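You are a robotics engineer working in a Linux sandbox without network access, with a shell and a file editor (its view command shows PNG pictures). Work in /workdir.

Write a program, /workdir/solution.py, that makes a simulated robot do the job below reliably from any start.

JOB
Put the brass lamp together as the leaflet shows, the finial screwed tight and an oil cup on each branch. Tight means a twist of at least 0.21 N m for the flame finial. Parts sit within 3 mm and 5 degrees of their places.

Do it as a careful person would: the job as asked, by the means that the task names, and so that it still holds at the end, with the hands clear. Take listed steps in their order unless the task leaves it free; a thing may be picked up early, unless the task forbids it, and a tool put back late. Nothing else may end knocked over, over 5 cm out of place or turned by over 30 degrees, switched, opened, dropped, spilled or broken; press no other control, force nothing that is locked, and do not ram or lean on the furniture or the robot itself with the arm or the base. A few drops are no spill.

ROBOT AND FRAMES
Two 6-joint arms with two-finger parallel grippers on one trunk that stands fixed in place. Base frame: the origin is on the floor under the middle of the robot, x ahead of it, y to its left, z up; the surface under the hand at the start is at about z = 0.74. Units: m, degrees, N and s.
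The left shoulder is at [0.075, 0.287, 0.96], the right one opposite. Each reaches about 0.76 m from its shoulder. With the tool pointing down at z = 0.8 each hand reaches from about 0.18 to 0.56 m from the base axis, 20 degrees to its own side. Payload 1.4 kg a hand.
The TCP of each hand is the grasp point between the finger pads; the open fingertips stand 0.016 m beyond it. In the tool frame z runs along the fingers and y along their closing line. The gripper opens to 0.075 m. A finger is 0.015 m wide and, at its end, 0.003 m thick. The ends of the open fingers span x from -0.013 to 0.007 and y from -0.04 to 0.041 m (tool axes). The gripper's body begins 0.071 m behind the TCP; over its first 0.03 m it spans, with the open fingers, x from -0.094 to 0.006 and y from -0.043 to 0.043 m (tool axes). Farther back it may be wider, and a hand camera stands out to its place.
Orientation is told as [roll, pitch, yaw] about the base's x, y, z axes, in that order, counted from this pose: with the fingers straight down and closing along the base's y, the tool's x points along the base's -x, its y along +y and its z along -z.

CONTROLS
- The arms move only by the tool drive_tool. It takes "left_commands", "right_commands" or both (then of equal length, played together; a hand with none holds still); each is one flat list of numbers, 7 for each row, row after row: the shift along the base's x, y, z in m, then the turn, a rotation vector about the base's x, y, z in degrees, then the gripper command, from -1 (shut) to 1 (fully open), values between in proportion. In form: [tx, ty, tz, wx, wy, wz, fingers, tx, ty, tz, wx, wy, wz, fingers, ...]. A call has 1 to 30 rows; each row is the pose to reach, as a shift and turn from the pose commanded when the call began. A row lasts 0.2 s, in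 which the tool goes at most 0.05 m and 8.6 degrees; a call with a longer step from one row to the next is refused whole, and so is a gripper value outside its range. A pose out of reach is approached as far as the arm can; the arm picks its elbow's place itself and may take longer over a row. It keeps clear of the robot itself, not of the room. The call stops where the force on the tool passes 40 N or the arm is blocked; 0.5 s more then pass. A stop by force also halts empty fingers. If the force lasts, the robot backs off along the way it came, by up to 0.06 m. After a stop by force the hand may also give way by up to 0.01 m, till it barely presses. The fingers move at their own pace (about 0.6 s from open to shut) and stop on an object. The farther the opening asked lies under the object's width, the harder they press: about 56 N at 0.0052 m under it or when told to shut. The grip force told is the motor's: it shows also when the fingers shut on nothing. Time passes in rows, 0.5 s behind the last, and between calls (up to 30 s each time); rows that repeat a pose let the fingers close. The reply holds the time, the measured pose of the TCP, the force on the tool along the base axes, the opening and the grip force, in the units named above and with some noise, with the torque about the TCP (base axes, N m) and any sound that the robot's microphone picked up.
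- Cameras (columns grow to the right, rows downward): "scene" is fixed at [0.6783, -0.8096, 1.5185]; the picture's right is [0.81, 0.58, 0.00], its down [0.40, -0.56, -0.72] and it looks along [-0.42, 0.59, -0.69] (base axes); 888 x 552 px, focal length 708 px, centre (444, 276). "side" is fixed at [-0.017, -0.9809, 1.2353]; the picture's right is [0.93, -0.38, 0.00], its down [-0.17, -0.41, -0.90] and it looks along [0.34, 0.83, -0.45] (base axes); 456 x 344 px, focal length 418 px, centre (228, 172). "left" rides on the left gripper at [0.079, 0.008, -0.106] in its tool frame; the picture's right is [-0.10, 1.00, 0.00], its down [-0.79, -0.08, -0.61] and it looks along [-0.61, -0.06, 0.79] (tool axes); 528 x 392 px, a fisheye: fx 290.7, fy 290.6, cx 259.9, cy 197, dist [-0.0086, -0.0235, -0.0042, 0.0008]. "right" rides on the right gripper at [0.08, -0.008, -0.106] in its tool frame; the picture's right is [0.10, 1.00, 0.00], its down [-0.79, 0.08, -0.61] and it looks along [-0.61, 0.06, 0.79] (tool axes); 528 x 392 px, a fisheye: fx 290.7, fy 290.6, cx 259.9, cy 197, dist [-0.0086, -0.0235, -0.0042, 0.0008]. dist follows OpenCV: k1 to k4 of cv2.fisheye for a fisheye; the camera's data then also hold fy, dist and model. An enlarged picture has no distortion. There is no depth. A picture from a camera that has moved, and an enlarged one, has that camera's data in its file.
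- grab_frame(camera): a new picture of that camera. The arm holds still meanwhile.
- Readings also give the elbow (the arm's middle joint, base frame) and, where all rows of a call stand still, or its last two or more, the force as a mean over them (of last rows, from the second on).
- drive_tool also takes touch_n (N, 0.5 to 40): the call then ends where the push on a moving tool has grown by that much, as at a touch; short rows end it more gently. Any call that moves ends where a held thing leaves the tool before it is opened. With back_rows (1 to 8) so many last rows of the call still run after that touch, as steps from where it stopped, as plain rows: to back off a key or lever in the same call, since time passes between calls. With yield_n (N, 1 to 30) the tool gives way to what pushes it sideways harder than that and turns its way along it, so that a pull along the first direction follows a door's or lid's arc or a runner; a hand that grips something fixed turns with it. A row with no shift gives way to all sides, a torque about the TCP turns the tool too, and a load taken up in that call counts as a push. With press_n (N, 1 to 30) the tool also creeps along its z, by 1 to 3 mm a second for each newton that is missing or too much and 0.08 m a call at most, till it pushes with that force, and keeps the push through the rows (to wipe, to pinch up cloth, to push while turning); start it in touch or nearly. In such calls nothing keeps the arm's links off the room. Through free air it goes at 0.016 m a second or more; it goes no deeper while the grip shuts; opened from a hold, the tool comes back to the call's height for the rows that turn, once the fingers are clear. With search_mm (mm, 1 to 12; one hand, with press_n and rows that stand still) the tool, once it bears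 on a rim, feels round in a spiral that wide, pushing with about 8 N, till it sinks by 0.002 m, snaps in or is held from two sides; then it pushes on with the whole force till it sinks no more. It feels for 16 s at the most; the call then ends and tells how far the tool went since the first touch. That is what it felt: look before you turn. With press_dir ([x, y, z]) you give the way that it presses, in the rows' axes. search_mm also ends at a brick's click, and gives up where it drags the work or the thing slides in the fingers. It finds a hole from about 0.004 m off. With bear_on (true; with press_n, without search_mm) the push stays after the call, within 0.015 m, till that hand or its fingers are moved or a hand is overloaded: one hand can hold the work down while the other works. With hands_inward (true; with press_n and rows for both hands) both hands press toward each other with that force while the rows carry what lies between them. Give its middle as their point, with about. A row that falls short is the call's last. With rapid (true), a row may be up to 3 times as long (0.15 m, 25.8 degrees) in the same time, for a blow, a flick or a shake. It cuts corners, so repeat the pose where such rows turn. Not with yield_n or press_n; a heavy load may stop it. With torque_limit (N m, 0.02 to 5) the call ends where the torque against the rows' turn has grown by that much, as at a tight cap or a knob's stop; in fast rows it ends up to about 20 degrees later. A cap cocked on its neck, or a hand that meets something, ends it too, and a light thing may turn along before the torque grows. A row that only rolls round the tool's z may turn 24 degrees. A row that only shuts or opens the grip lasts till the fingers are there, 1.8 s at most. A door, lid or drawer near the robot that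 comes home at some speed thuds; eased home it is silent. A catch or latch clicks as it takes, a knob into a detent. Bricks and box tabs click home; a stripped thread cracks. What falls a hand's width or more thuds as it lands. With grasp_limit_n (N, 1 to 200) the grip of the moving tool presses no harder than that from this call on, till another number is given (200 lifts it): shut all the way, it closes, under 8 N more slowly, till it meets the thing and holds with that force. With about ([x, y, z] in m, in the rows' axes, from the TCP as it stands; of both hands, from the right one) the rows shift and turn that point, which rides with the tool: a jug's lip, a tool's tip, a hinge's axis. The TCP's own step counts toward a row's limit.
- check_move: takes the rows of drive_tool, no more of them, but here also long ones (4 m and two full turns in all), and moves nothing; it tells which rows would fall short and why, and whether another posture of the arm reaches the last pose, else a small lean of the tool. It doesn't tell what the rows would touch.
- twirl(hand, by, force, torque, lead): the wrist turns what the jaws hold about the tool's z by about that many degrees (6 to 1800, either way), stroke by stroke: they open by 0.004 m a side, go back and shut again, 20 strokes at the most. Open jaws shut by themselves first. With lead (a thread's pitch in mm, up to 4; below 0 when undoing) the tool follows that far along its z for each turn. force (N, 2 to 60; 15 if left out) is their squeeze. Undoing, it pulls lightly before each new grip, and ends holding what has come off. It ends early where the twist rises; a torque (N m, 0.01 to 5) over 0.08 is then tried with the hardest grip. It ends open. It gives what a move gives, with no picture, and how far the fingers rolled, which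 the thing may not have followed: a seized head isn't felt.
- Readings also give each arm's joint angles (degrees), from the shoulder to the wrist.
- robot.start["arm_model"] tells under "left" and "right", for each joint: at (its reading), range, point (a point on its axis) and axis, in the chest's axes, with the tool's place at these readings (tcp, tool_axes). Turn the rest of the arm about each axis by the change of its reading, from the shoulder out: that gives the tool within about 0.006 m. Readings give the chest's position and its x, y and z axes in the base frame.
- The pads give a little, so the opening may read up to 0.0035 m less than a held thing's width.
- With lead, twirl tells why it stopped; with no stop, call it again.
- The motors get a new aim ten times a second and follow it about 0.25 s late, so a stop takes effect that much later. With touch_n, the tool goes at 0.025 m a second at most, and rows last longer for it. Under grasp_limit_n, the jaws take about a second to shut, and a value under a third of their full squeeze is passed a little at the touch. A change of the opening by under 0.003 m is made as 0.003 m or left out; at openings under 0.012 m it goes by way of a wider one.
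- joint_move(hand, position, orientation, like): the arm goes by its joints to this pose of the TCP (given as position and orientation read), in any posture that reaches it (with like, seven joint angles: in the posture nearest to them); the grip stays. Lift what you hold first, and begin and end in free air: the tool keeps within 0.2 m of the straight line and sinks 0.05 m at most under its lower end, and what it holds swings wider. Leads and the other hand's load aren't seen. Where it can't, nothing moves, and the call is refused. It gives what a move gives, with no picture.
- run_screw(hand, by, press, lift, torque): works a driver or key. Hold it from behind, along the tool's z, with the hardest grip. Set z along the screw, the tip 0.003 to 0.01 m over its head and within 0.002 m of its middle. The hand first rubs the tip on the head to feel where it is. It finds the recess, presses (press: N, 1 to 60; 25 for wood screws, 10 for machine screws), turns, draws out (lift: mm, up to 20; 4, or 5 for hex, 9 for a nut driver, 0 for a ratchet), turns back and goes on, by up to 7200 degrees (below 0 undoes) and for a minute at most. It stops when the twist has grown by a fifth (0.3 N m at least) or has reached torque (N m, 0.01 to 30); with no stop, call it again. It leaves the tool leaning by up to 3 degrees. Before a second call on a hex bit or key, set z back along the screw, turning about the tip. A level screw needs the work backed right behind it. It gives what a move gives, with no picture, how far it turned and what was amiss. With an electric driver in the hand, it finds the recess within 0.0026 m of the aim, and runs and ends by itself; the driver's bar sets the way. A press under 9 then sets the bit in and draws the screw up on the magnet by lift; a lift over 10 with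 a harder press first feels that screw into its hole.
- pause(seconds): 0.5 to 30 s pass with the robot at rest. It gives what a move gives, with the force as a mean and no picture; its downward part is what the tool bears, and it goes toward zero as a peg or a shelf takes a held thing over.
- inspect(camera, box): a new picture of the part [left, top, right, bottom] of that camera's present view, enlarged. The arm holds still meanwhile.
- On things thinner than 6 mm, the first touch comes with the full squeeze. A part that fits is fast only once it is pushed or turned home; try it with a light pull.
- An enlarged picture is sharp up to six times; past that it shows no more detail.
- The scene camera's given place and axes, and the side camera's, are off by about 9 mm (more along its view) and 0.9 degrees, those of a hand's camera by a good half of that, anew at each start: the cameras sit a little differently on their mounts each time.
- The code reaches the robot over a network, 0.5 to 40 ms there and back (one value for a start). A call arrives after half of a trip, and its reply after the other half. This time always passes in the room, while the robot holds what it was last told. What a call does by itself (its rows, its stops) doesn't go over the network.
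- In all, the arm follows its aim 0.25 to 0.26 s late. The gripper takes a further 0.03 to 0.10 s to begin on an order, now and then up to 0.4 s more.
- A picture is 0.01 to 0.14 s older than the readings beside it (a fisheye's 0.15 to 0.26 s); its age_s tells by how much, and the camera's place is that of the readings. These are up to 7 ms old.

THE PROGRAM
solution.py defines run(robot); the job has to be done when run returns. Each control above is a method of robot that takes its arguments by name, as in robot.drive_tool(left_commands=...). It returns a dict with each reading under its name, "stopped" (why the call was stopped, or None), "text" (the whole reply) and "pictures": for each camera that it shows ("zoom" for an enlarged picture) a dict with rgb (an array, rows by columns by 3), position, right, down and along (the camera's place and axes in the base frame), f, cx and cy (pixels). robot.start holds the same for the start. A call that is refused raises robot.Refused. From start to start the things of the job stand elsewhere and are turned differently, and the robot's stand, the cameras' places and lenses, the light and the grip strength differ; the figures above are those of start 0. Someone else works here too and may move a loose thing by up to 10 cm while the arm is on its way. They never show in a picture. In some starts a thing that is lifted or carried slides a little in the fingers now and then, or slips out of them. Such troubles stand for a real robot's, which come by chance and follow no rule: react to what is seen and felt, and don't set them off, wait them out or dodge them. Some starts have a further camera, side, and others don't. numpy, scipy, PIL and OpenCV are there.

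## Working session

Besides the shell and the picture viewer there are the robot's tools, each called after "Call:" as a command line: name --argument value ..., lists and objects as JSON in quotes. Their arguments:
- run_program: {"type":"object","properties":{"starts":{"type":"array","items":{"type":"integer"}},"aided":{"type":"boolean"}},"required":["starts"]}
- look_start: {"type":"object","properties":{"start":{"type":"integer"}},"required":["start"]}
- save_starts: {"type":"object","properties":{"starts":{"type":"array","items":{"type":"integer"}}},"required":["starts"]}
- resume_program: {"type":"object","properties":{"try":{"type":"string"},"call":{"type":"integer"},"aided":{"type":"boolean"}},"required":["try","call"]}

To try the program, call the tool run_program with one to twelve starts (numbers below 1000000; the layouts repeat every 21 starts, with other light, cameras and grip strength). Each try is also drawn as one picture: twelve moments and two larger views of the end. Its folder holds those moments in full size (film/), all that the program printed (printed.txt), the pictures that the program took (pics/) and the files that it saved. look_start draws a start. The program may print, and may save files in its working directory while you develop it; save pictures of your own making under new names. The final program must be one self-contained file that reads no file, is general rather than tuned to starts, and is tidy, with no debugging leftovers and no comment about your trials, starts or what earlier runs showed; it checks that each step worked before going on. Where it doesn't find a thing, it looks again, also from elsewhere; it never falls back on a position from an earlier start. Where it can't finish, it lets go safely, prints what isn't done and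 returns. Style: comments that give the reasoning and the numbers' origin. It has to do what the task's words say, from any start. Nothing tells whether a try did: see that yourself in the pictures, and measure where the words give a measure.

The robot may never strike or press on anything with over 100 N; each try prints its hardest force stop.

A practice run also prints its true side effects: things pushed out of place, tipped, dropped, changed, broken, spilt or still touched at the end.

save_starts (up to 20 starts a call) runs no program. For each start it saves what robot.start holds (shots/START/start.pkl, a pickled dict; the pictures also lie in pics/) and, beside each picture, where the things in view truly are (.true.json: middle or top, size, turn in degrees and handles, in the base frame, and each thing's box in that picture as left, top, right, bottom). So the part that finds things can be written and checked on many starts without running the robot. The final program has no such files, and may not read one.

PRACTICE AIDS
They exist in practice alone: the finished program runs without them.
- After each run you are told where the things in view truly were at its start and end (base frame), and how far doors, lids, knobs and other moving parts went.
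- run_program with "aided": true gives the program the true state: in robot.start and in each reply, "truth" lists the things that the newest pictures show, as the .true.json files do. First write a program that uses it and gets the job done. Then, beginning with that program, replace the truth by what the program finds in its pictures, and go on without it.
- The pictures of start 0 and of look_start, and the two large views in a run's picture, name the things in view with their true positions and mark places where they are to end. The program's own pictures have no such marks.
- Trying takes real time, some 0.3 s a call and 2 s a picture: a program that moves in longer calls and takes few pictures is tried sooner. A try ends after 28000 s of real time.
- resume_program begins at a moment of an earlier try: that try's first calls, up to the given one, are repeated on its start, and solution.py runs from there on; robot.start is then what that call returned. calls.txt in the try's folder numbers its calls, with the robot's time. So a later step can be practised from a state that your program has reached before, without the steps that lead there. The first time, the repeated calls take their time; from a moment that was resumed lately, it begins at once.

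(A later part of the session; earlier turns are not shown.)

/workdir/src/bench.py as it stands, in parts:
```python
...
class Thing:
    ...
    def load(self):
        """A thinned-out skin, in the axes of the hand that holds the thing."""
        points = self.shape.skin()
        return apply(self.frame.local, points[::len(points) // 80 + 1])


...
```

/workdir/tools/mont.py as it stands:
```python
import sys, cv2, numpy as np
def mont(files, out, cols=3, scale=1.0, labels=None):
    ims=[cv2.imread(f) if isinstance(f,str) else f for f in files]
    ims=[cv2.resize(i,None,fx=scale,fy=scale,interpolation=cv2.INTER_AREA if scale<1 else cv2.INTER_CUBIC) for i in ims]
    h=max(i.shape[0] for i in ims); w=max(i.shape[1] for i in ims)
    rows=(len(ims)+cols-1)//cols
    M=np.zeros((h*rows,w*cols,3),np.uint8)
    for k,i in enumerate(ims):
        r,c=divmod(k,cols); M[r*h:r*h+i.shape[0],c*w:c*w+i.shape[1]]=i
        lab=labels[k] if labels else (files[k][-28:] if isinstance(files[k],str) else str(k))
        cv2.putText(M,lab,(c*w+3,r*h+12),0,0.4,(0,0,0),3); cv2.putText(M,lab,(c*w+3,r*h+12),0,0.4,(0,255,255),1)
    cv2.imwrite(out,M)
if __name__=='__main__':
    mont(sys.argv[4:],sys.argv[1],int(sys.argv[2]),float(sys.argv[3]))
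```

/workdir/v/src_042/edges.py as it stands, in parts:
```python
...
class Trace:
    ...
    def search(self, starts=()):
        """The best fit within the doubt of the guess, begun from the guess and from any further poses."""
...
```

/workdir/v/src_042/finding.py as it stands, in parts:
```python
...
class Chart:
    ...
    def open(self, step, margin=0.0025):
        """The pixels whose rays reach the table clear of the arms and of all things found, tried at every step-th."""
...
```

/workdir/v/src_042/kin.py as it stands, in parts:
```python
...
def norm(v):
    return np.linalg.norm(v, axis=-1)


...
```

```bash
cd /workdir && cat > tools/near.py <<'E'
"""near.py RUN x y z [from to] : zoom pictures aimed near a point"""
import sys,glob,json,re,numpy as np
def near(run,p,lo=0,hi=1e9,within=0.025):
    out=[]
    for f in sorted(glob.glob(f'/workdir/runs/{run}/pics/*_zoom.json'),key=lambda f:int(re.search(r'(\d+)_zoom',f).group(1))):
        n=int(re.search(r'(\d+)_zoom',f).group(1)); j=json.load(open(f))
        if not lo<=n<=hi: continue
        d=np.array(p)-j['position']; a=np.array(j['along'])
        if np.linalg.norm(d-(d@a)*a)<within: out.append((n,f[:-5]+'.png',np.linalg.norm(d)))
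    return out
if __name__=='__main__':
    for n,f,d in near(sys.argv[1],[float(x) for x in sys.argv[2:5]],*map(int,sys.argv[5:])): print(f)
E
cat runs/043_start160/pics/951_zoom.json | tr -d ' \n' | cut -c1-500; echo; a=$(python3 tools/near.py 043_start159 0.473 0.149 0.754 80 270 | awk 'NR%3==1' | head -4); b=$(python3 tools/near.py 043_start160 0.6 -0.261 0.765 350 560| awk 'NR%3==1' | head -4); echo $a $b | tr ' ' '\n' | sed 's/.*pics.//' | tr '\n' ' '; python3 tools/mont.py v/m.png 4 0.45 $a $b
```

```text
{"position":[0.1747,0.3273,1.1057],"right":[0.7897,0.6134,0.0094],"down":[0.3739,-0.4933,0.7854],"along":[0.4863,-0.6167,-0.619],"f":1300.5,"cx":-689.7,"cy":533.4,"age_s":0.203}

 Traceback (most recent call last):
  File "/workdir/tools/mont.py", line 14, in <module>
    mont(sys.argv[4:],sys.argv[1],int(sys.argv[2]),float(sys.argv[3]))
    ~~~~^^^^^^^^^^^^^^^^^^^^^^^^^^^^^^^^^^^^^^^^^^^^^^^^^^^^^^^^^^^^^^
  File "/workdir/tools/mont.py", line 5, in mont
    h=max(i.shape[0] for i in ims); w=max(i.shape[1] for i in ims)
ValueError: max() iterable argument is empty
```

View /workdir/v/m.png

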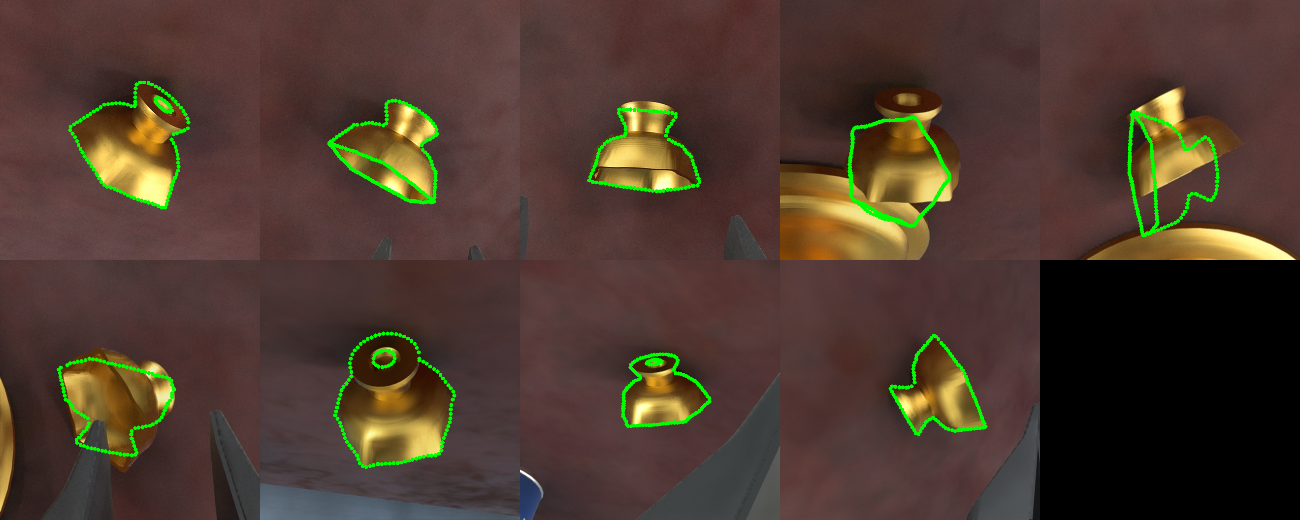

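```bash
cd /workdir && cat > tools/near.py <<'E'
"""near.py RUN x y z [from to] : zoom pictures aimed near a point"""
import sys,glob,json,re,numpy as np
from PIL import Image
def near(run,p,lo=0,hi=1e9,within=0.035):
    out=[]
    for f in sorted(glob.glob(f'/workdir/runs/{run}/pics/*_zoom.json'),key=lambda f:int(re.search(r'(\d+)_zoom',f).group(1))):
        n=int(re.search(r'(\d+)_zoom',f).group(1))
        if not lo<=n<=hi: continue
        j=json.load(open(f)); w,h=Image.open(f[:-5]+'.png').size
        d=np.array(p)-j['position']; z=d@j['along']
        e=np.hypot(j['cx']+j['f']*(d@j['right'])/z-w/2,j['cy']+j['f']*(d@j['down'])/z-h/2)*z/j['f']
        if z>0 and e<within: out.append((n,f[:-5]+'.png',np.linalg.norm(d)))
    return out
if __name__=='__main__':
    for n,f,d in near(sys.argv[1],[float(x) for x in sys.argv[2:5]],*map(int,sys.argv[5:])): print(f)
E
rm v/m.png; a=$(python3 tools/near.py 043_start159 0.473 0.149 0.754 80 270 | awk 'NR%2==1' | head -4); b=$(python3 tools/near.py 043_start160 0.6 -0.261 0.765 350 560| awk 'NR%2==1' | head -4); echo $a $b | tr ' ' '\n' | sed 's/.*pics.//' | tr '\n' ' '; python3 tools/mont.py v/m.png 4 0.6 $a $b
```

```text
109_zoom.png 125_zoom.png 146_zoom.png 181_zoom.png 373_zoom.png 408_zoom.png 425_zoom.png 453_zoom.png 
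```

View /workdir/v/m.png

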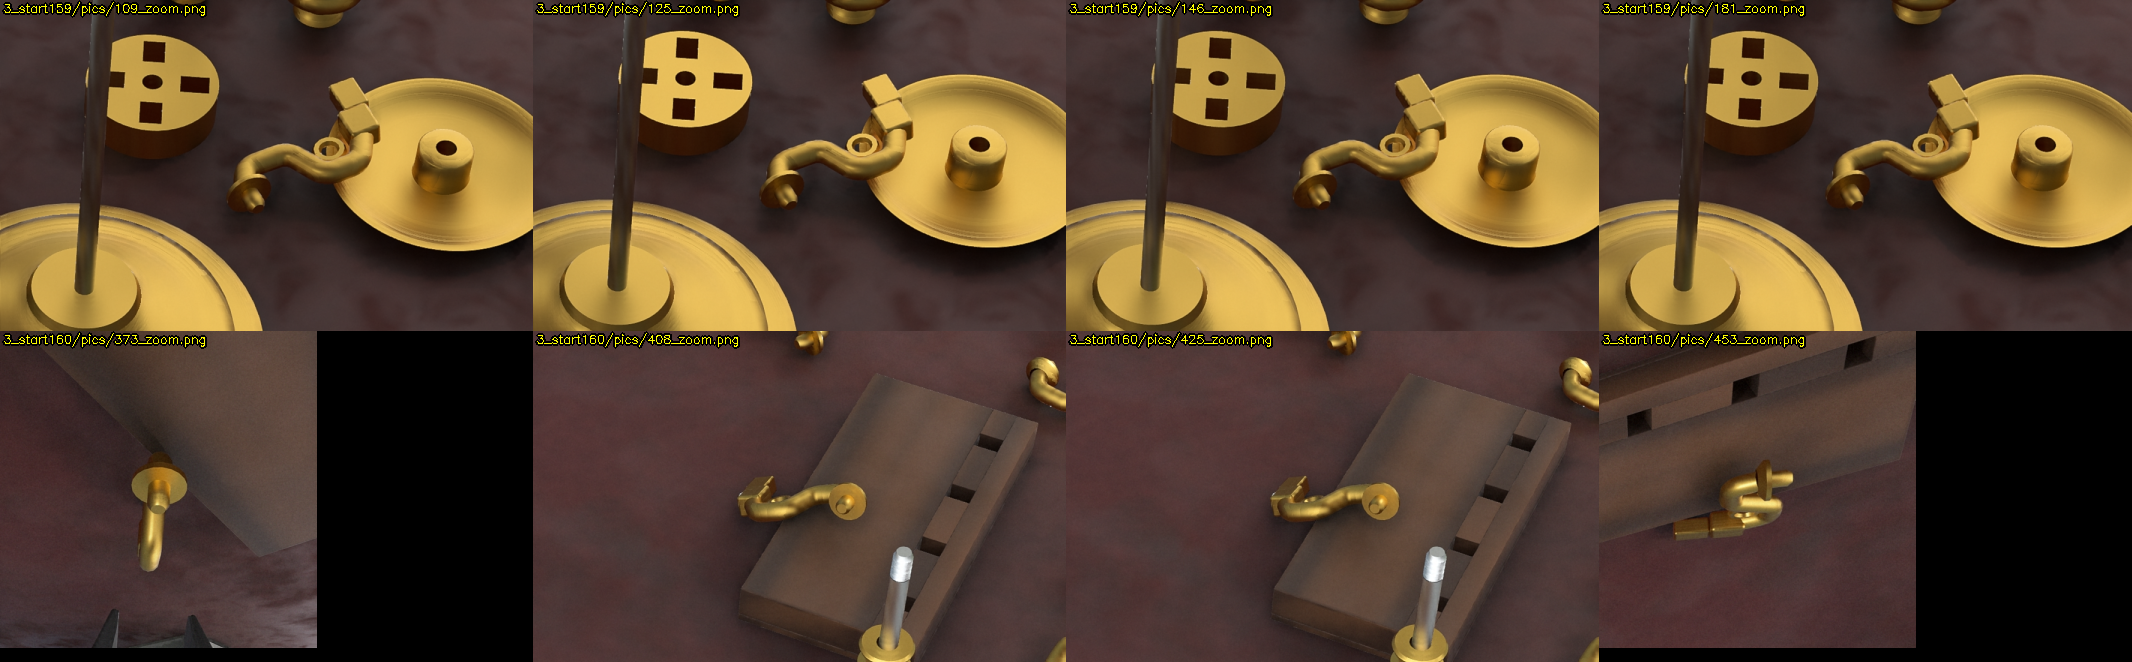

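```bash
cd /workdir && cat src/view.py; sed -n '/^class Shape/,$p' src/shapes.py; grep -n -A12 "^def doubt\|    def put\|    def spread\|    def learn" src/belief.py | grep -v "^--" | cut -c1-150 | grep -E "def |\"\"\""; grep -n -A3 "^def tilted\|^def circle\|^def about\|^def sample" src/*.py | cut -c1-160; ls runs/043_start159/ckpt* runs/043_start160/ckpt*
```

```text
from kin import *


def sample(image, px):
    """The image's values at the pixels; outside it, zero."""
    x, y = np.moveaxis(np.rint(px).astype(int), -1, 0)
    h, w = image.shape
    return image[np.clip(y, 0, h - 1), np.clip(x, 0, w - 1)] * ((x >= 0) & (x < w) & (y >= 0) & (y < h))


class View:
    """One picture with its lens."""

    def __init__(self, pic):
        self.rgb = pic['rgb']
        self.h, self.w = self.rgb.shape[:2]
        U, _, Vt = np.linalg.svd(np.stack([pic['right'], pic['down'], pic['along']], 1))
        self.read = pose(U @ Vt, pic['position'])
        self.f, self.c = pic['f'], np.array([pic['cx'], pic['cy']])
        self.dist = pic.get('dist')
        if self.dist is None:
            self.c = self.c - 0.5
        self.levels = []

    def level(self, k):
        """The picture, smoothed against grain and halved k times."""
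        while len(self.levels) <= k:
            self.levels.append(cv2.pyrDown(self.levels[-1]) if self.levels else
                               cv2.GaussianBlur(self.rgb.astype(np.float32), (0, 0), 0.8))
        return self.levels[k]

    def project(self, P):
        """Pixels of points given in the camera's axes."""
        if self.dist is None:
            return P[..., :2] / np.maximum(P[..., 2:], 1e-3) * self.f + self.c
        r = np.hypot(P[..., 0], P[..., 1]) + 1e-9
        a = np.minimum(np.arctan2(r, P[..., 2]), 1.45)
        k, b = self.dist, a * a
        return P[..., :2] * (self.f * a * (1 + b * (k[0] + b * (k[1] + b * (k[2] + b * k[3])))) / r)[..., None] + self.c

    def rays(self, px):
        m = (np.asarray(px, float) - self.c) / self.f
        if self.dist is not None:
            d = np.hypot(m[..., 0], m[..., 1]) + 1e-9
            a, k = d, self.dist
            for _ in range(8):
                b = a * a
                a = np.minimum(d / (1 + b * (k[0] + b * (k[1] + b * (k[2] + b * k[3])))), 1.45)
            m = m * (np.tan(a) / d)[..., None]
        v = np.concatenate([m, np.ones_like(m[..., :1])], -1)
        return v / np.linalg.norm(v, axis=-1, keepdims=True)
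class Shape:
    """A solid made of convex pieces, with the sharp edges that show inside its outline."""

    def __init__(self, kind=BRASS):
        self.kind = kind
        self.pts, self.hulls, self.lines = np.zeros((0, 3)), [], []
        self.planes = self.cloud = None
        self.mouth, self.solid = np.inf, None

    def points(self, mm):
        mm = np.asarray(mm, float)
        index = len(self.pts) + np.arange(mm.size // 3).reshape(mm.shape[:-1])
        self.pts = np.vstack([self.pts, mm.reshape(-1, 3) / 1000])
        return index

    def piece(self, mm):
        self.hulls.append(self.points(mm).ravel())
        return self

    def lathe(self, profile, at=(0, 0), n=36):
        """A turned body from (radius, height) pairs, cut into convex pieces at its hollows."""
        rings = self.points([circle(r, z, n, at) for r, z in profile])
        d = np.diff(np.array(profile, float), axis=0)
        hollows = 1 + np.flatnonzero(d[:-1, 0] * d[1:, 1] - d[:-1, 1] * d[1:, 0] < 0)
        cuts = [0, *hollows, len(profile) - 1]
        self.hulls += [rings[a:b + 1].ravel() for a, b in zip(cuts, cuts[1:])]
        return self

    def edge(self, mm, kind, facing=1):
        """A closed sharp edge, counter-clockwise from above, on a face that looks up (1) or down (-1)."""
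        i = self.points(mm)[::facing]
        self.lines.append(np.stack([i, np.roll(i, -1), 0 * i + kind, 0 * i + facing], 1))
        return self

    def finish(self):
        self.lines = np.vstack(self.lines) if self.lines else np.zeros((0, 4), int)
        self.centre = (self.pts.min(0) + self.pts.max(0)) / 2
        self.radius = np.linalg.norm(self.pts - self.centre, axis=1).max()
        self.detail = 0.0015 if self.kind == PLAIN else self.radius / 14
        return self

    def bounds(self):
        """Supporting planes of each piece: its own faces where they are few, else an even choice of them."""
        if self.planes is None:
            planes, balls = [], []
            for h in self.hulls:
                P = self.pts[h]
                hull = ConvexHull(P, qhull_options='QJ')
                tri = P[hull.simplices]
                area = np.linalg.norm(np.cross(tri[:, 1] - tri[:, 0], tri[:, 2] - tri[:, 0]), axis=1)
                normals = hull.equations[:, :3]
                chosen, near = [], np.full(len(normals), -1.0)
                for _ in range(48):
                    chosen.append(normals[np.argmax((1 - near) * area ** 0.25)])
                    near = np.maximum(near, normals @ chosen[-1])
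                N = np.array(chosen)
                planes.append(np.column_stack([N, (P @ N.T).max(0)]))
                c = (P.min(0) + P.max(0)) / 2
                balls.append([*c, np.linalg.norm(P - c, axis=1).max()])
            self.planes, self.balls = np.array(planes), np.array(balls)
        return self.planes, self.balls

    def skin(self):
        """Points about 2 mm apart on the surface. The mouths of the bowls stay open."""
        if self.cloud is None:
            step, found = max(0.002, self.radius / 25), []
            for h in self.hulls[:self.solid]:
                hull = ConvexHull(self.pts[h], qhull_options='QJ')
                for corners in self.pts[h][hull.simplices]:
                    if np.abs(corners[:, 2] - self.mouth).max() > 0.0003:
                        n = int(norm(corners - np.roll(corners, 1, 0)).max() / step * 1.5) + 1
                        i, j = np.triu_indices(n + 1)
                        found.append(np.stack([i, j - i, n - j], 1) / n @ corners)
            found = np.vstack(found)
            self.cloud = found[np.unique(np.rint(found / step), axis=0, return_index=True)[1]]
        return self.cloud

    def hides(self, eye, X, margin):
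        """Which of the points X the shape, grown by margin, hides from the eye (all in its own axes)."""
        out = np.zeros(len(X), bool)
        D = X - eye
        L2 = (D * D).sum(1)
        c = self.centre - eye
        t = np.clip(D @ c / L2, 0, 1)
        if not (np.linalg.norm(D * t[:, None] - c, axis=1) < self.radius + margin).any():
            return out
        planes, balls = self.bounds()
        C = balls[:, :3] - eye
        along = D @ C.T
        t = np.clip(along / L2[:, None], 0, 1)
        i, h = np.nonzero((C * C).sum(1) - 2 * t * along + t * t * L2[:, None] < (balls[:, 3] + margin) ** 2)
        room = (planes[..., 3] + margin - planes[..., :3] @ eye)[h]
        rate = np.einsum('ijk,ik->ij', planes[h, :, :3], D[i])
        t = room / np.where(np.abs(rate) < 1e-12, 1e-12, rate)
        enter = np.where(rate < 0, t, 0).max(1)
        leave = np.where(rate >= 0, t, 1).min(1)
        out[i[enter < leave]] = True
        return out

    def flat(self, T, size):
        """Outline polygons and mask as a pinhole camera aimed at the shape sees them; T: shape in the camera."""
        P = apply(T, self.pts)
        z = unit(apply(T, self.centre))
        x = unit(np.cross([0, 1, 0], z))
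        Q = P @ np.stack([x, np.cross(z, x), z], 1)
        U = Q[:, :2] / np.maximum(Q[:, 2:], 0.01)
        U -= U.min(0)
        U = (U * (size / U.max()) + 4).astype(np.float32)
        mask = np.zeros((size + 9, size + 9), np.uint8)
        loops = [h[cv2.convexHull(U[h], returnPoints=False)[:, 0]] for h in self.hulls]
        fixed = (U * 16).astype(np.int32)
        for loop in loops:
            cv2.fillConvexPoly(mask, fixed[loop], 1, cv2.LINE_8, 4)
        return P, U, loops, mask

    def contour(self, view, T, count):
        """About count points of the outline and as many again, at most, of the sharp edges.

        Gives their places on the shape, their pixels, outward normals and kinds."""
        P, U, loops, mask = self.flat(T, 360)
        a, b = np.concatenate(loops), np.concatenate([np.roll(loop, -1) for loop in loops])
        i, t = spaced(np.linalg.norm(U[b] - U[a], axis=1), 1300 / count)
        a, b = a[i], b[i]
        d = U[b] - U[a]
        out = d[:, ::-1] * [1, -1] / np.linalg.norm(d, axis=1, keepdims=True)
        probe = np.rint(U[a] + d * t[:, None] + 2.0 * out).astype(int)
        keep = mask[probe[:, 1], probe[:, 0]] == 0
        a, b, t = a[keep], b[keep], t[keep]
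        kind = np.full(len(a), self.kind)
        if len(self.lines):
            eye = inv(T)[:3, 3]
            sight = eye - self.pts[self.lines[:, 0]]
            L = self.lines[sight[:, 2] * self.lines[:, 3] > 0.12 * np.linalg.norm(sight, axis=1)]
            if len(L):
                i, u = spaced(np.linalg.norm(U[L[:, 1]] - U[L[:, 0]], axis=1), 1000 / count)
                L = L[i]
                X = self.pts[L[:, 0]] * (1 - u[:, None]) + self.pts[L[:, 1]] * u[:, None]
                keep = ~self.hides(eye, X + np.outer(L[:, 3], [0, 0, 0.0004]), -0.0003)
                a, b = np.concatenate([a, L[keep, 1]]), np.concatenate([b, L[keep, 0]])
                t, kind = np.concatenate([t, 1 - u[keep]]), np.concatenate([kind, L[keep, 2]])
        D = P[b] - P[a]
        X = P[a] + D * t[:, None]
        px = view.project(X)
        d = view.project(X + 0.01 * D) - px
        normal = d[:, ::-1] * [1, -1] / (np.linalg.norm(d, axis=1, keepdims=True) + 1e-12)
        return self.pts[a] * (1 - t[:, None]) + self.pts[b] * t[:, None], px, normal, kind


def spaced(lengths, step):
    """Evenly spaced places along a chain of edges: edge numbers and shares."""
    ends = np.cumsum(lengths)
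    s = np.arange(step / 2, ends[-1], step)
    i = np.searchsorted(ends[:-1], s)
    return i, 1 - (ends[i] - s) / lengths[i]


def circle(r, z, n=36, at=(0, 0)):
    a = np.arange(n) * 2 * np.pi / n
    return np.stack([at[0] + r * np.cos(a), at[1] + r * np.sin(a), 0 * a + z], 1)


def ball(r, n=60):
    z = 1 - (2 * np.arange(n) + 1) / n
    a = np.arange(n) * 2.399963
    return r * np.stack([np.sqrt(1 - z * z) * np.cos(a), np.sqrt(1 - z * z) * np.sin(a), z], 1)


def rounded_box(low, high, r):
    low, high = np.array(low, float), np.array(high, float)
    corner = np.array([[1, 0, 0], [0, 1, 0], [0, 0, 1], [.71, .71, 0], [.71, 0, .71], [0, .71, .71], [.58, .58, .58]])
    signs = np.array([[x, y, z] for x in (-1, 1) for y in (-1, 1) for z in (-1, 1)])
    return (low + high) / 2 + signs[:, None] * ((high - low) / 2 - r + r * corner)


def lobed(shape, levels, floor):
    """A five-lipped bowl. Each level: height, and the radii 0, 3, 12, 24 and 36 degrees from a lip."""
    angles = np.radians([0, 3, 12, 24, 36, 48, 60, 69] + 72 * np.arange(5)[:, None]).ravel()
    rings = []
    for z, *radii in levels:
        r = np.tile(np.array(radii)[[0, 1, 2, 3, 4, 3, 2, 1]], 5)
        rings.append(np.stack([r * np.cos(angles), r * np.sin(angles), 0 * r + z], 1))
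    index = shape.points(rings)
    base = shape.points([circle(r, z, 20) for r, z in floor]).ravel()
    shape.hulls.append(np.concatenate([base, index.reshape(-1, 5, 8)[:, :, 2:7].ravel()]))
    shape.hulls += [index[:, np.arange(8 * k - 2, 8 * k + 3)].ravel() for k in range(5)]
    shape.mouth = levels[-1][0] / 1000
    return shape.edge(rings[-1], CREASE)
6:def doubt(shift, degrees, axes=np.eye(3)):
7-    """Covariance of a pose from its doubts (m, degrees) along the given axes."""
14-def lever(r):
15-    """How the small motion (shift, turn) of one point shows at another, r away on the same body."""
47:    def spread(self, frame, other, at):
51:    def learn(self, frame, other, T, A, b):
52-        """Take in a reading: near the pose T, the frame's log likelihood has slope b and curvature A."""
80:    def put(self, T, cov, parent=None):
81-        """Forget the past: the frame is at T with that doubt, both in base axes."""
86-    def loosen(self, cov):
89-    def nudge(self, x):
92-    def motion(self, at):
src/arm0.py:3:def tilted(az, tilt, roll=0.0):
src/arm0.py-4-    """tool leaning by tilt, fingers pointing toward azimuth az; roll 0: camera under"""
src/arm0.py-5-    return turn(UP, az) @ turn([0, 1, 0], -tilt) @ turn(UP, roll) @ DOWN
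src/arm0.py-6-
--
src/kin.py:84:def about(point, R):
src/kin.py-85-    """The turn R about a point."""
src/kin.py-86-    return pose(R, point - R @ point)
src/kin.py-87-
--
src/kin.py:89:def tilted(azimuth, tilt):
src/kin.py-90-    """The tool leaning by tilt from straight down, its fingers toward azimuth and its camera underneath."""
src/kin.py-91-    return turn(UP, azimuth) @ turn([0, -1, 0], tilt) @ DOWN
src/kin.py-92-
--
src/shapes.py:162:def circle(r, z, n=36, at=(0, 0)):
src/shapes.py-163-    a = np.arange(n) * 2 * np.pi / n
src/shapes.py-164-    return np.stack([at[0] + r * np.cos(a), at[1] + r * np.sin(a), 0 * a + z], 1)
src/shapes.py-165-
--
src/view.py:4:def sample(image, px):
src/view.py-5-    """The image's values at the pixels; outside it, zero."""
src/view.py-6-    x, y = np.moveaxis(np.rint(px).astype(int), -1, 0)
src/view.py-7-    h, w = image.shape
runs/043_start159/ckpt_62.pkl
runs/043_start160/ckpt_143.pkl
runs/043_start160/ckpt_206.pkl
runs/043_start160/ckpt_272.pkl
runs/043_start160/ckpt_333.pkl
runs/043_start160/ckpt_363.pkl
runs/043_start160/ckpt_560.pkl
runs/043_start160/ckpt_67.pkl
runs/043_start160/ckpt_749.pkl
```

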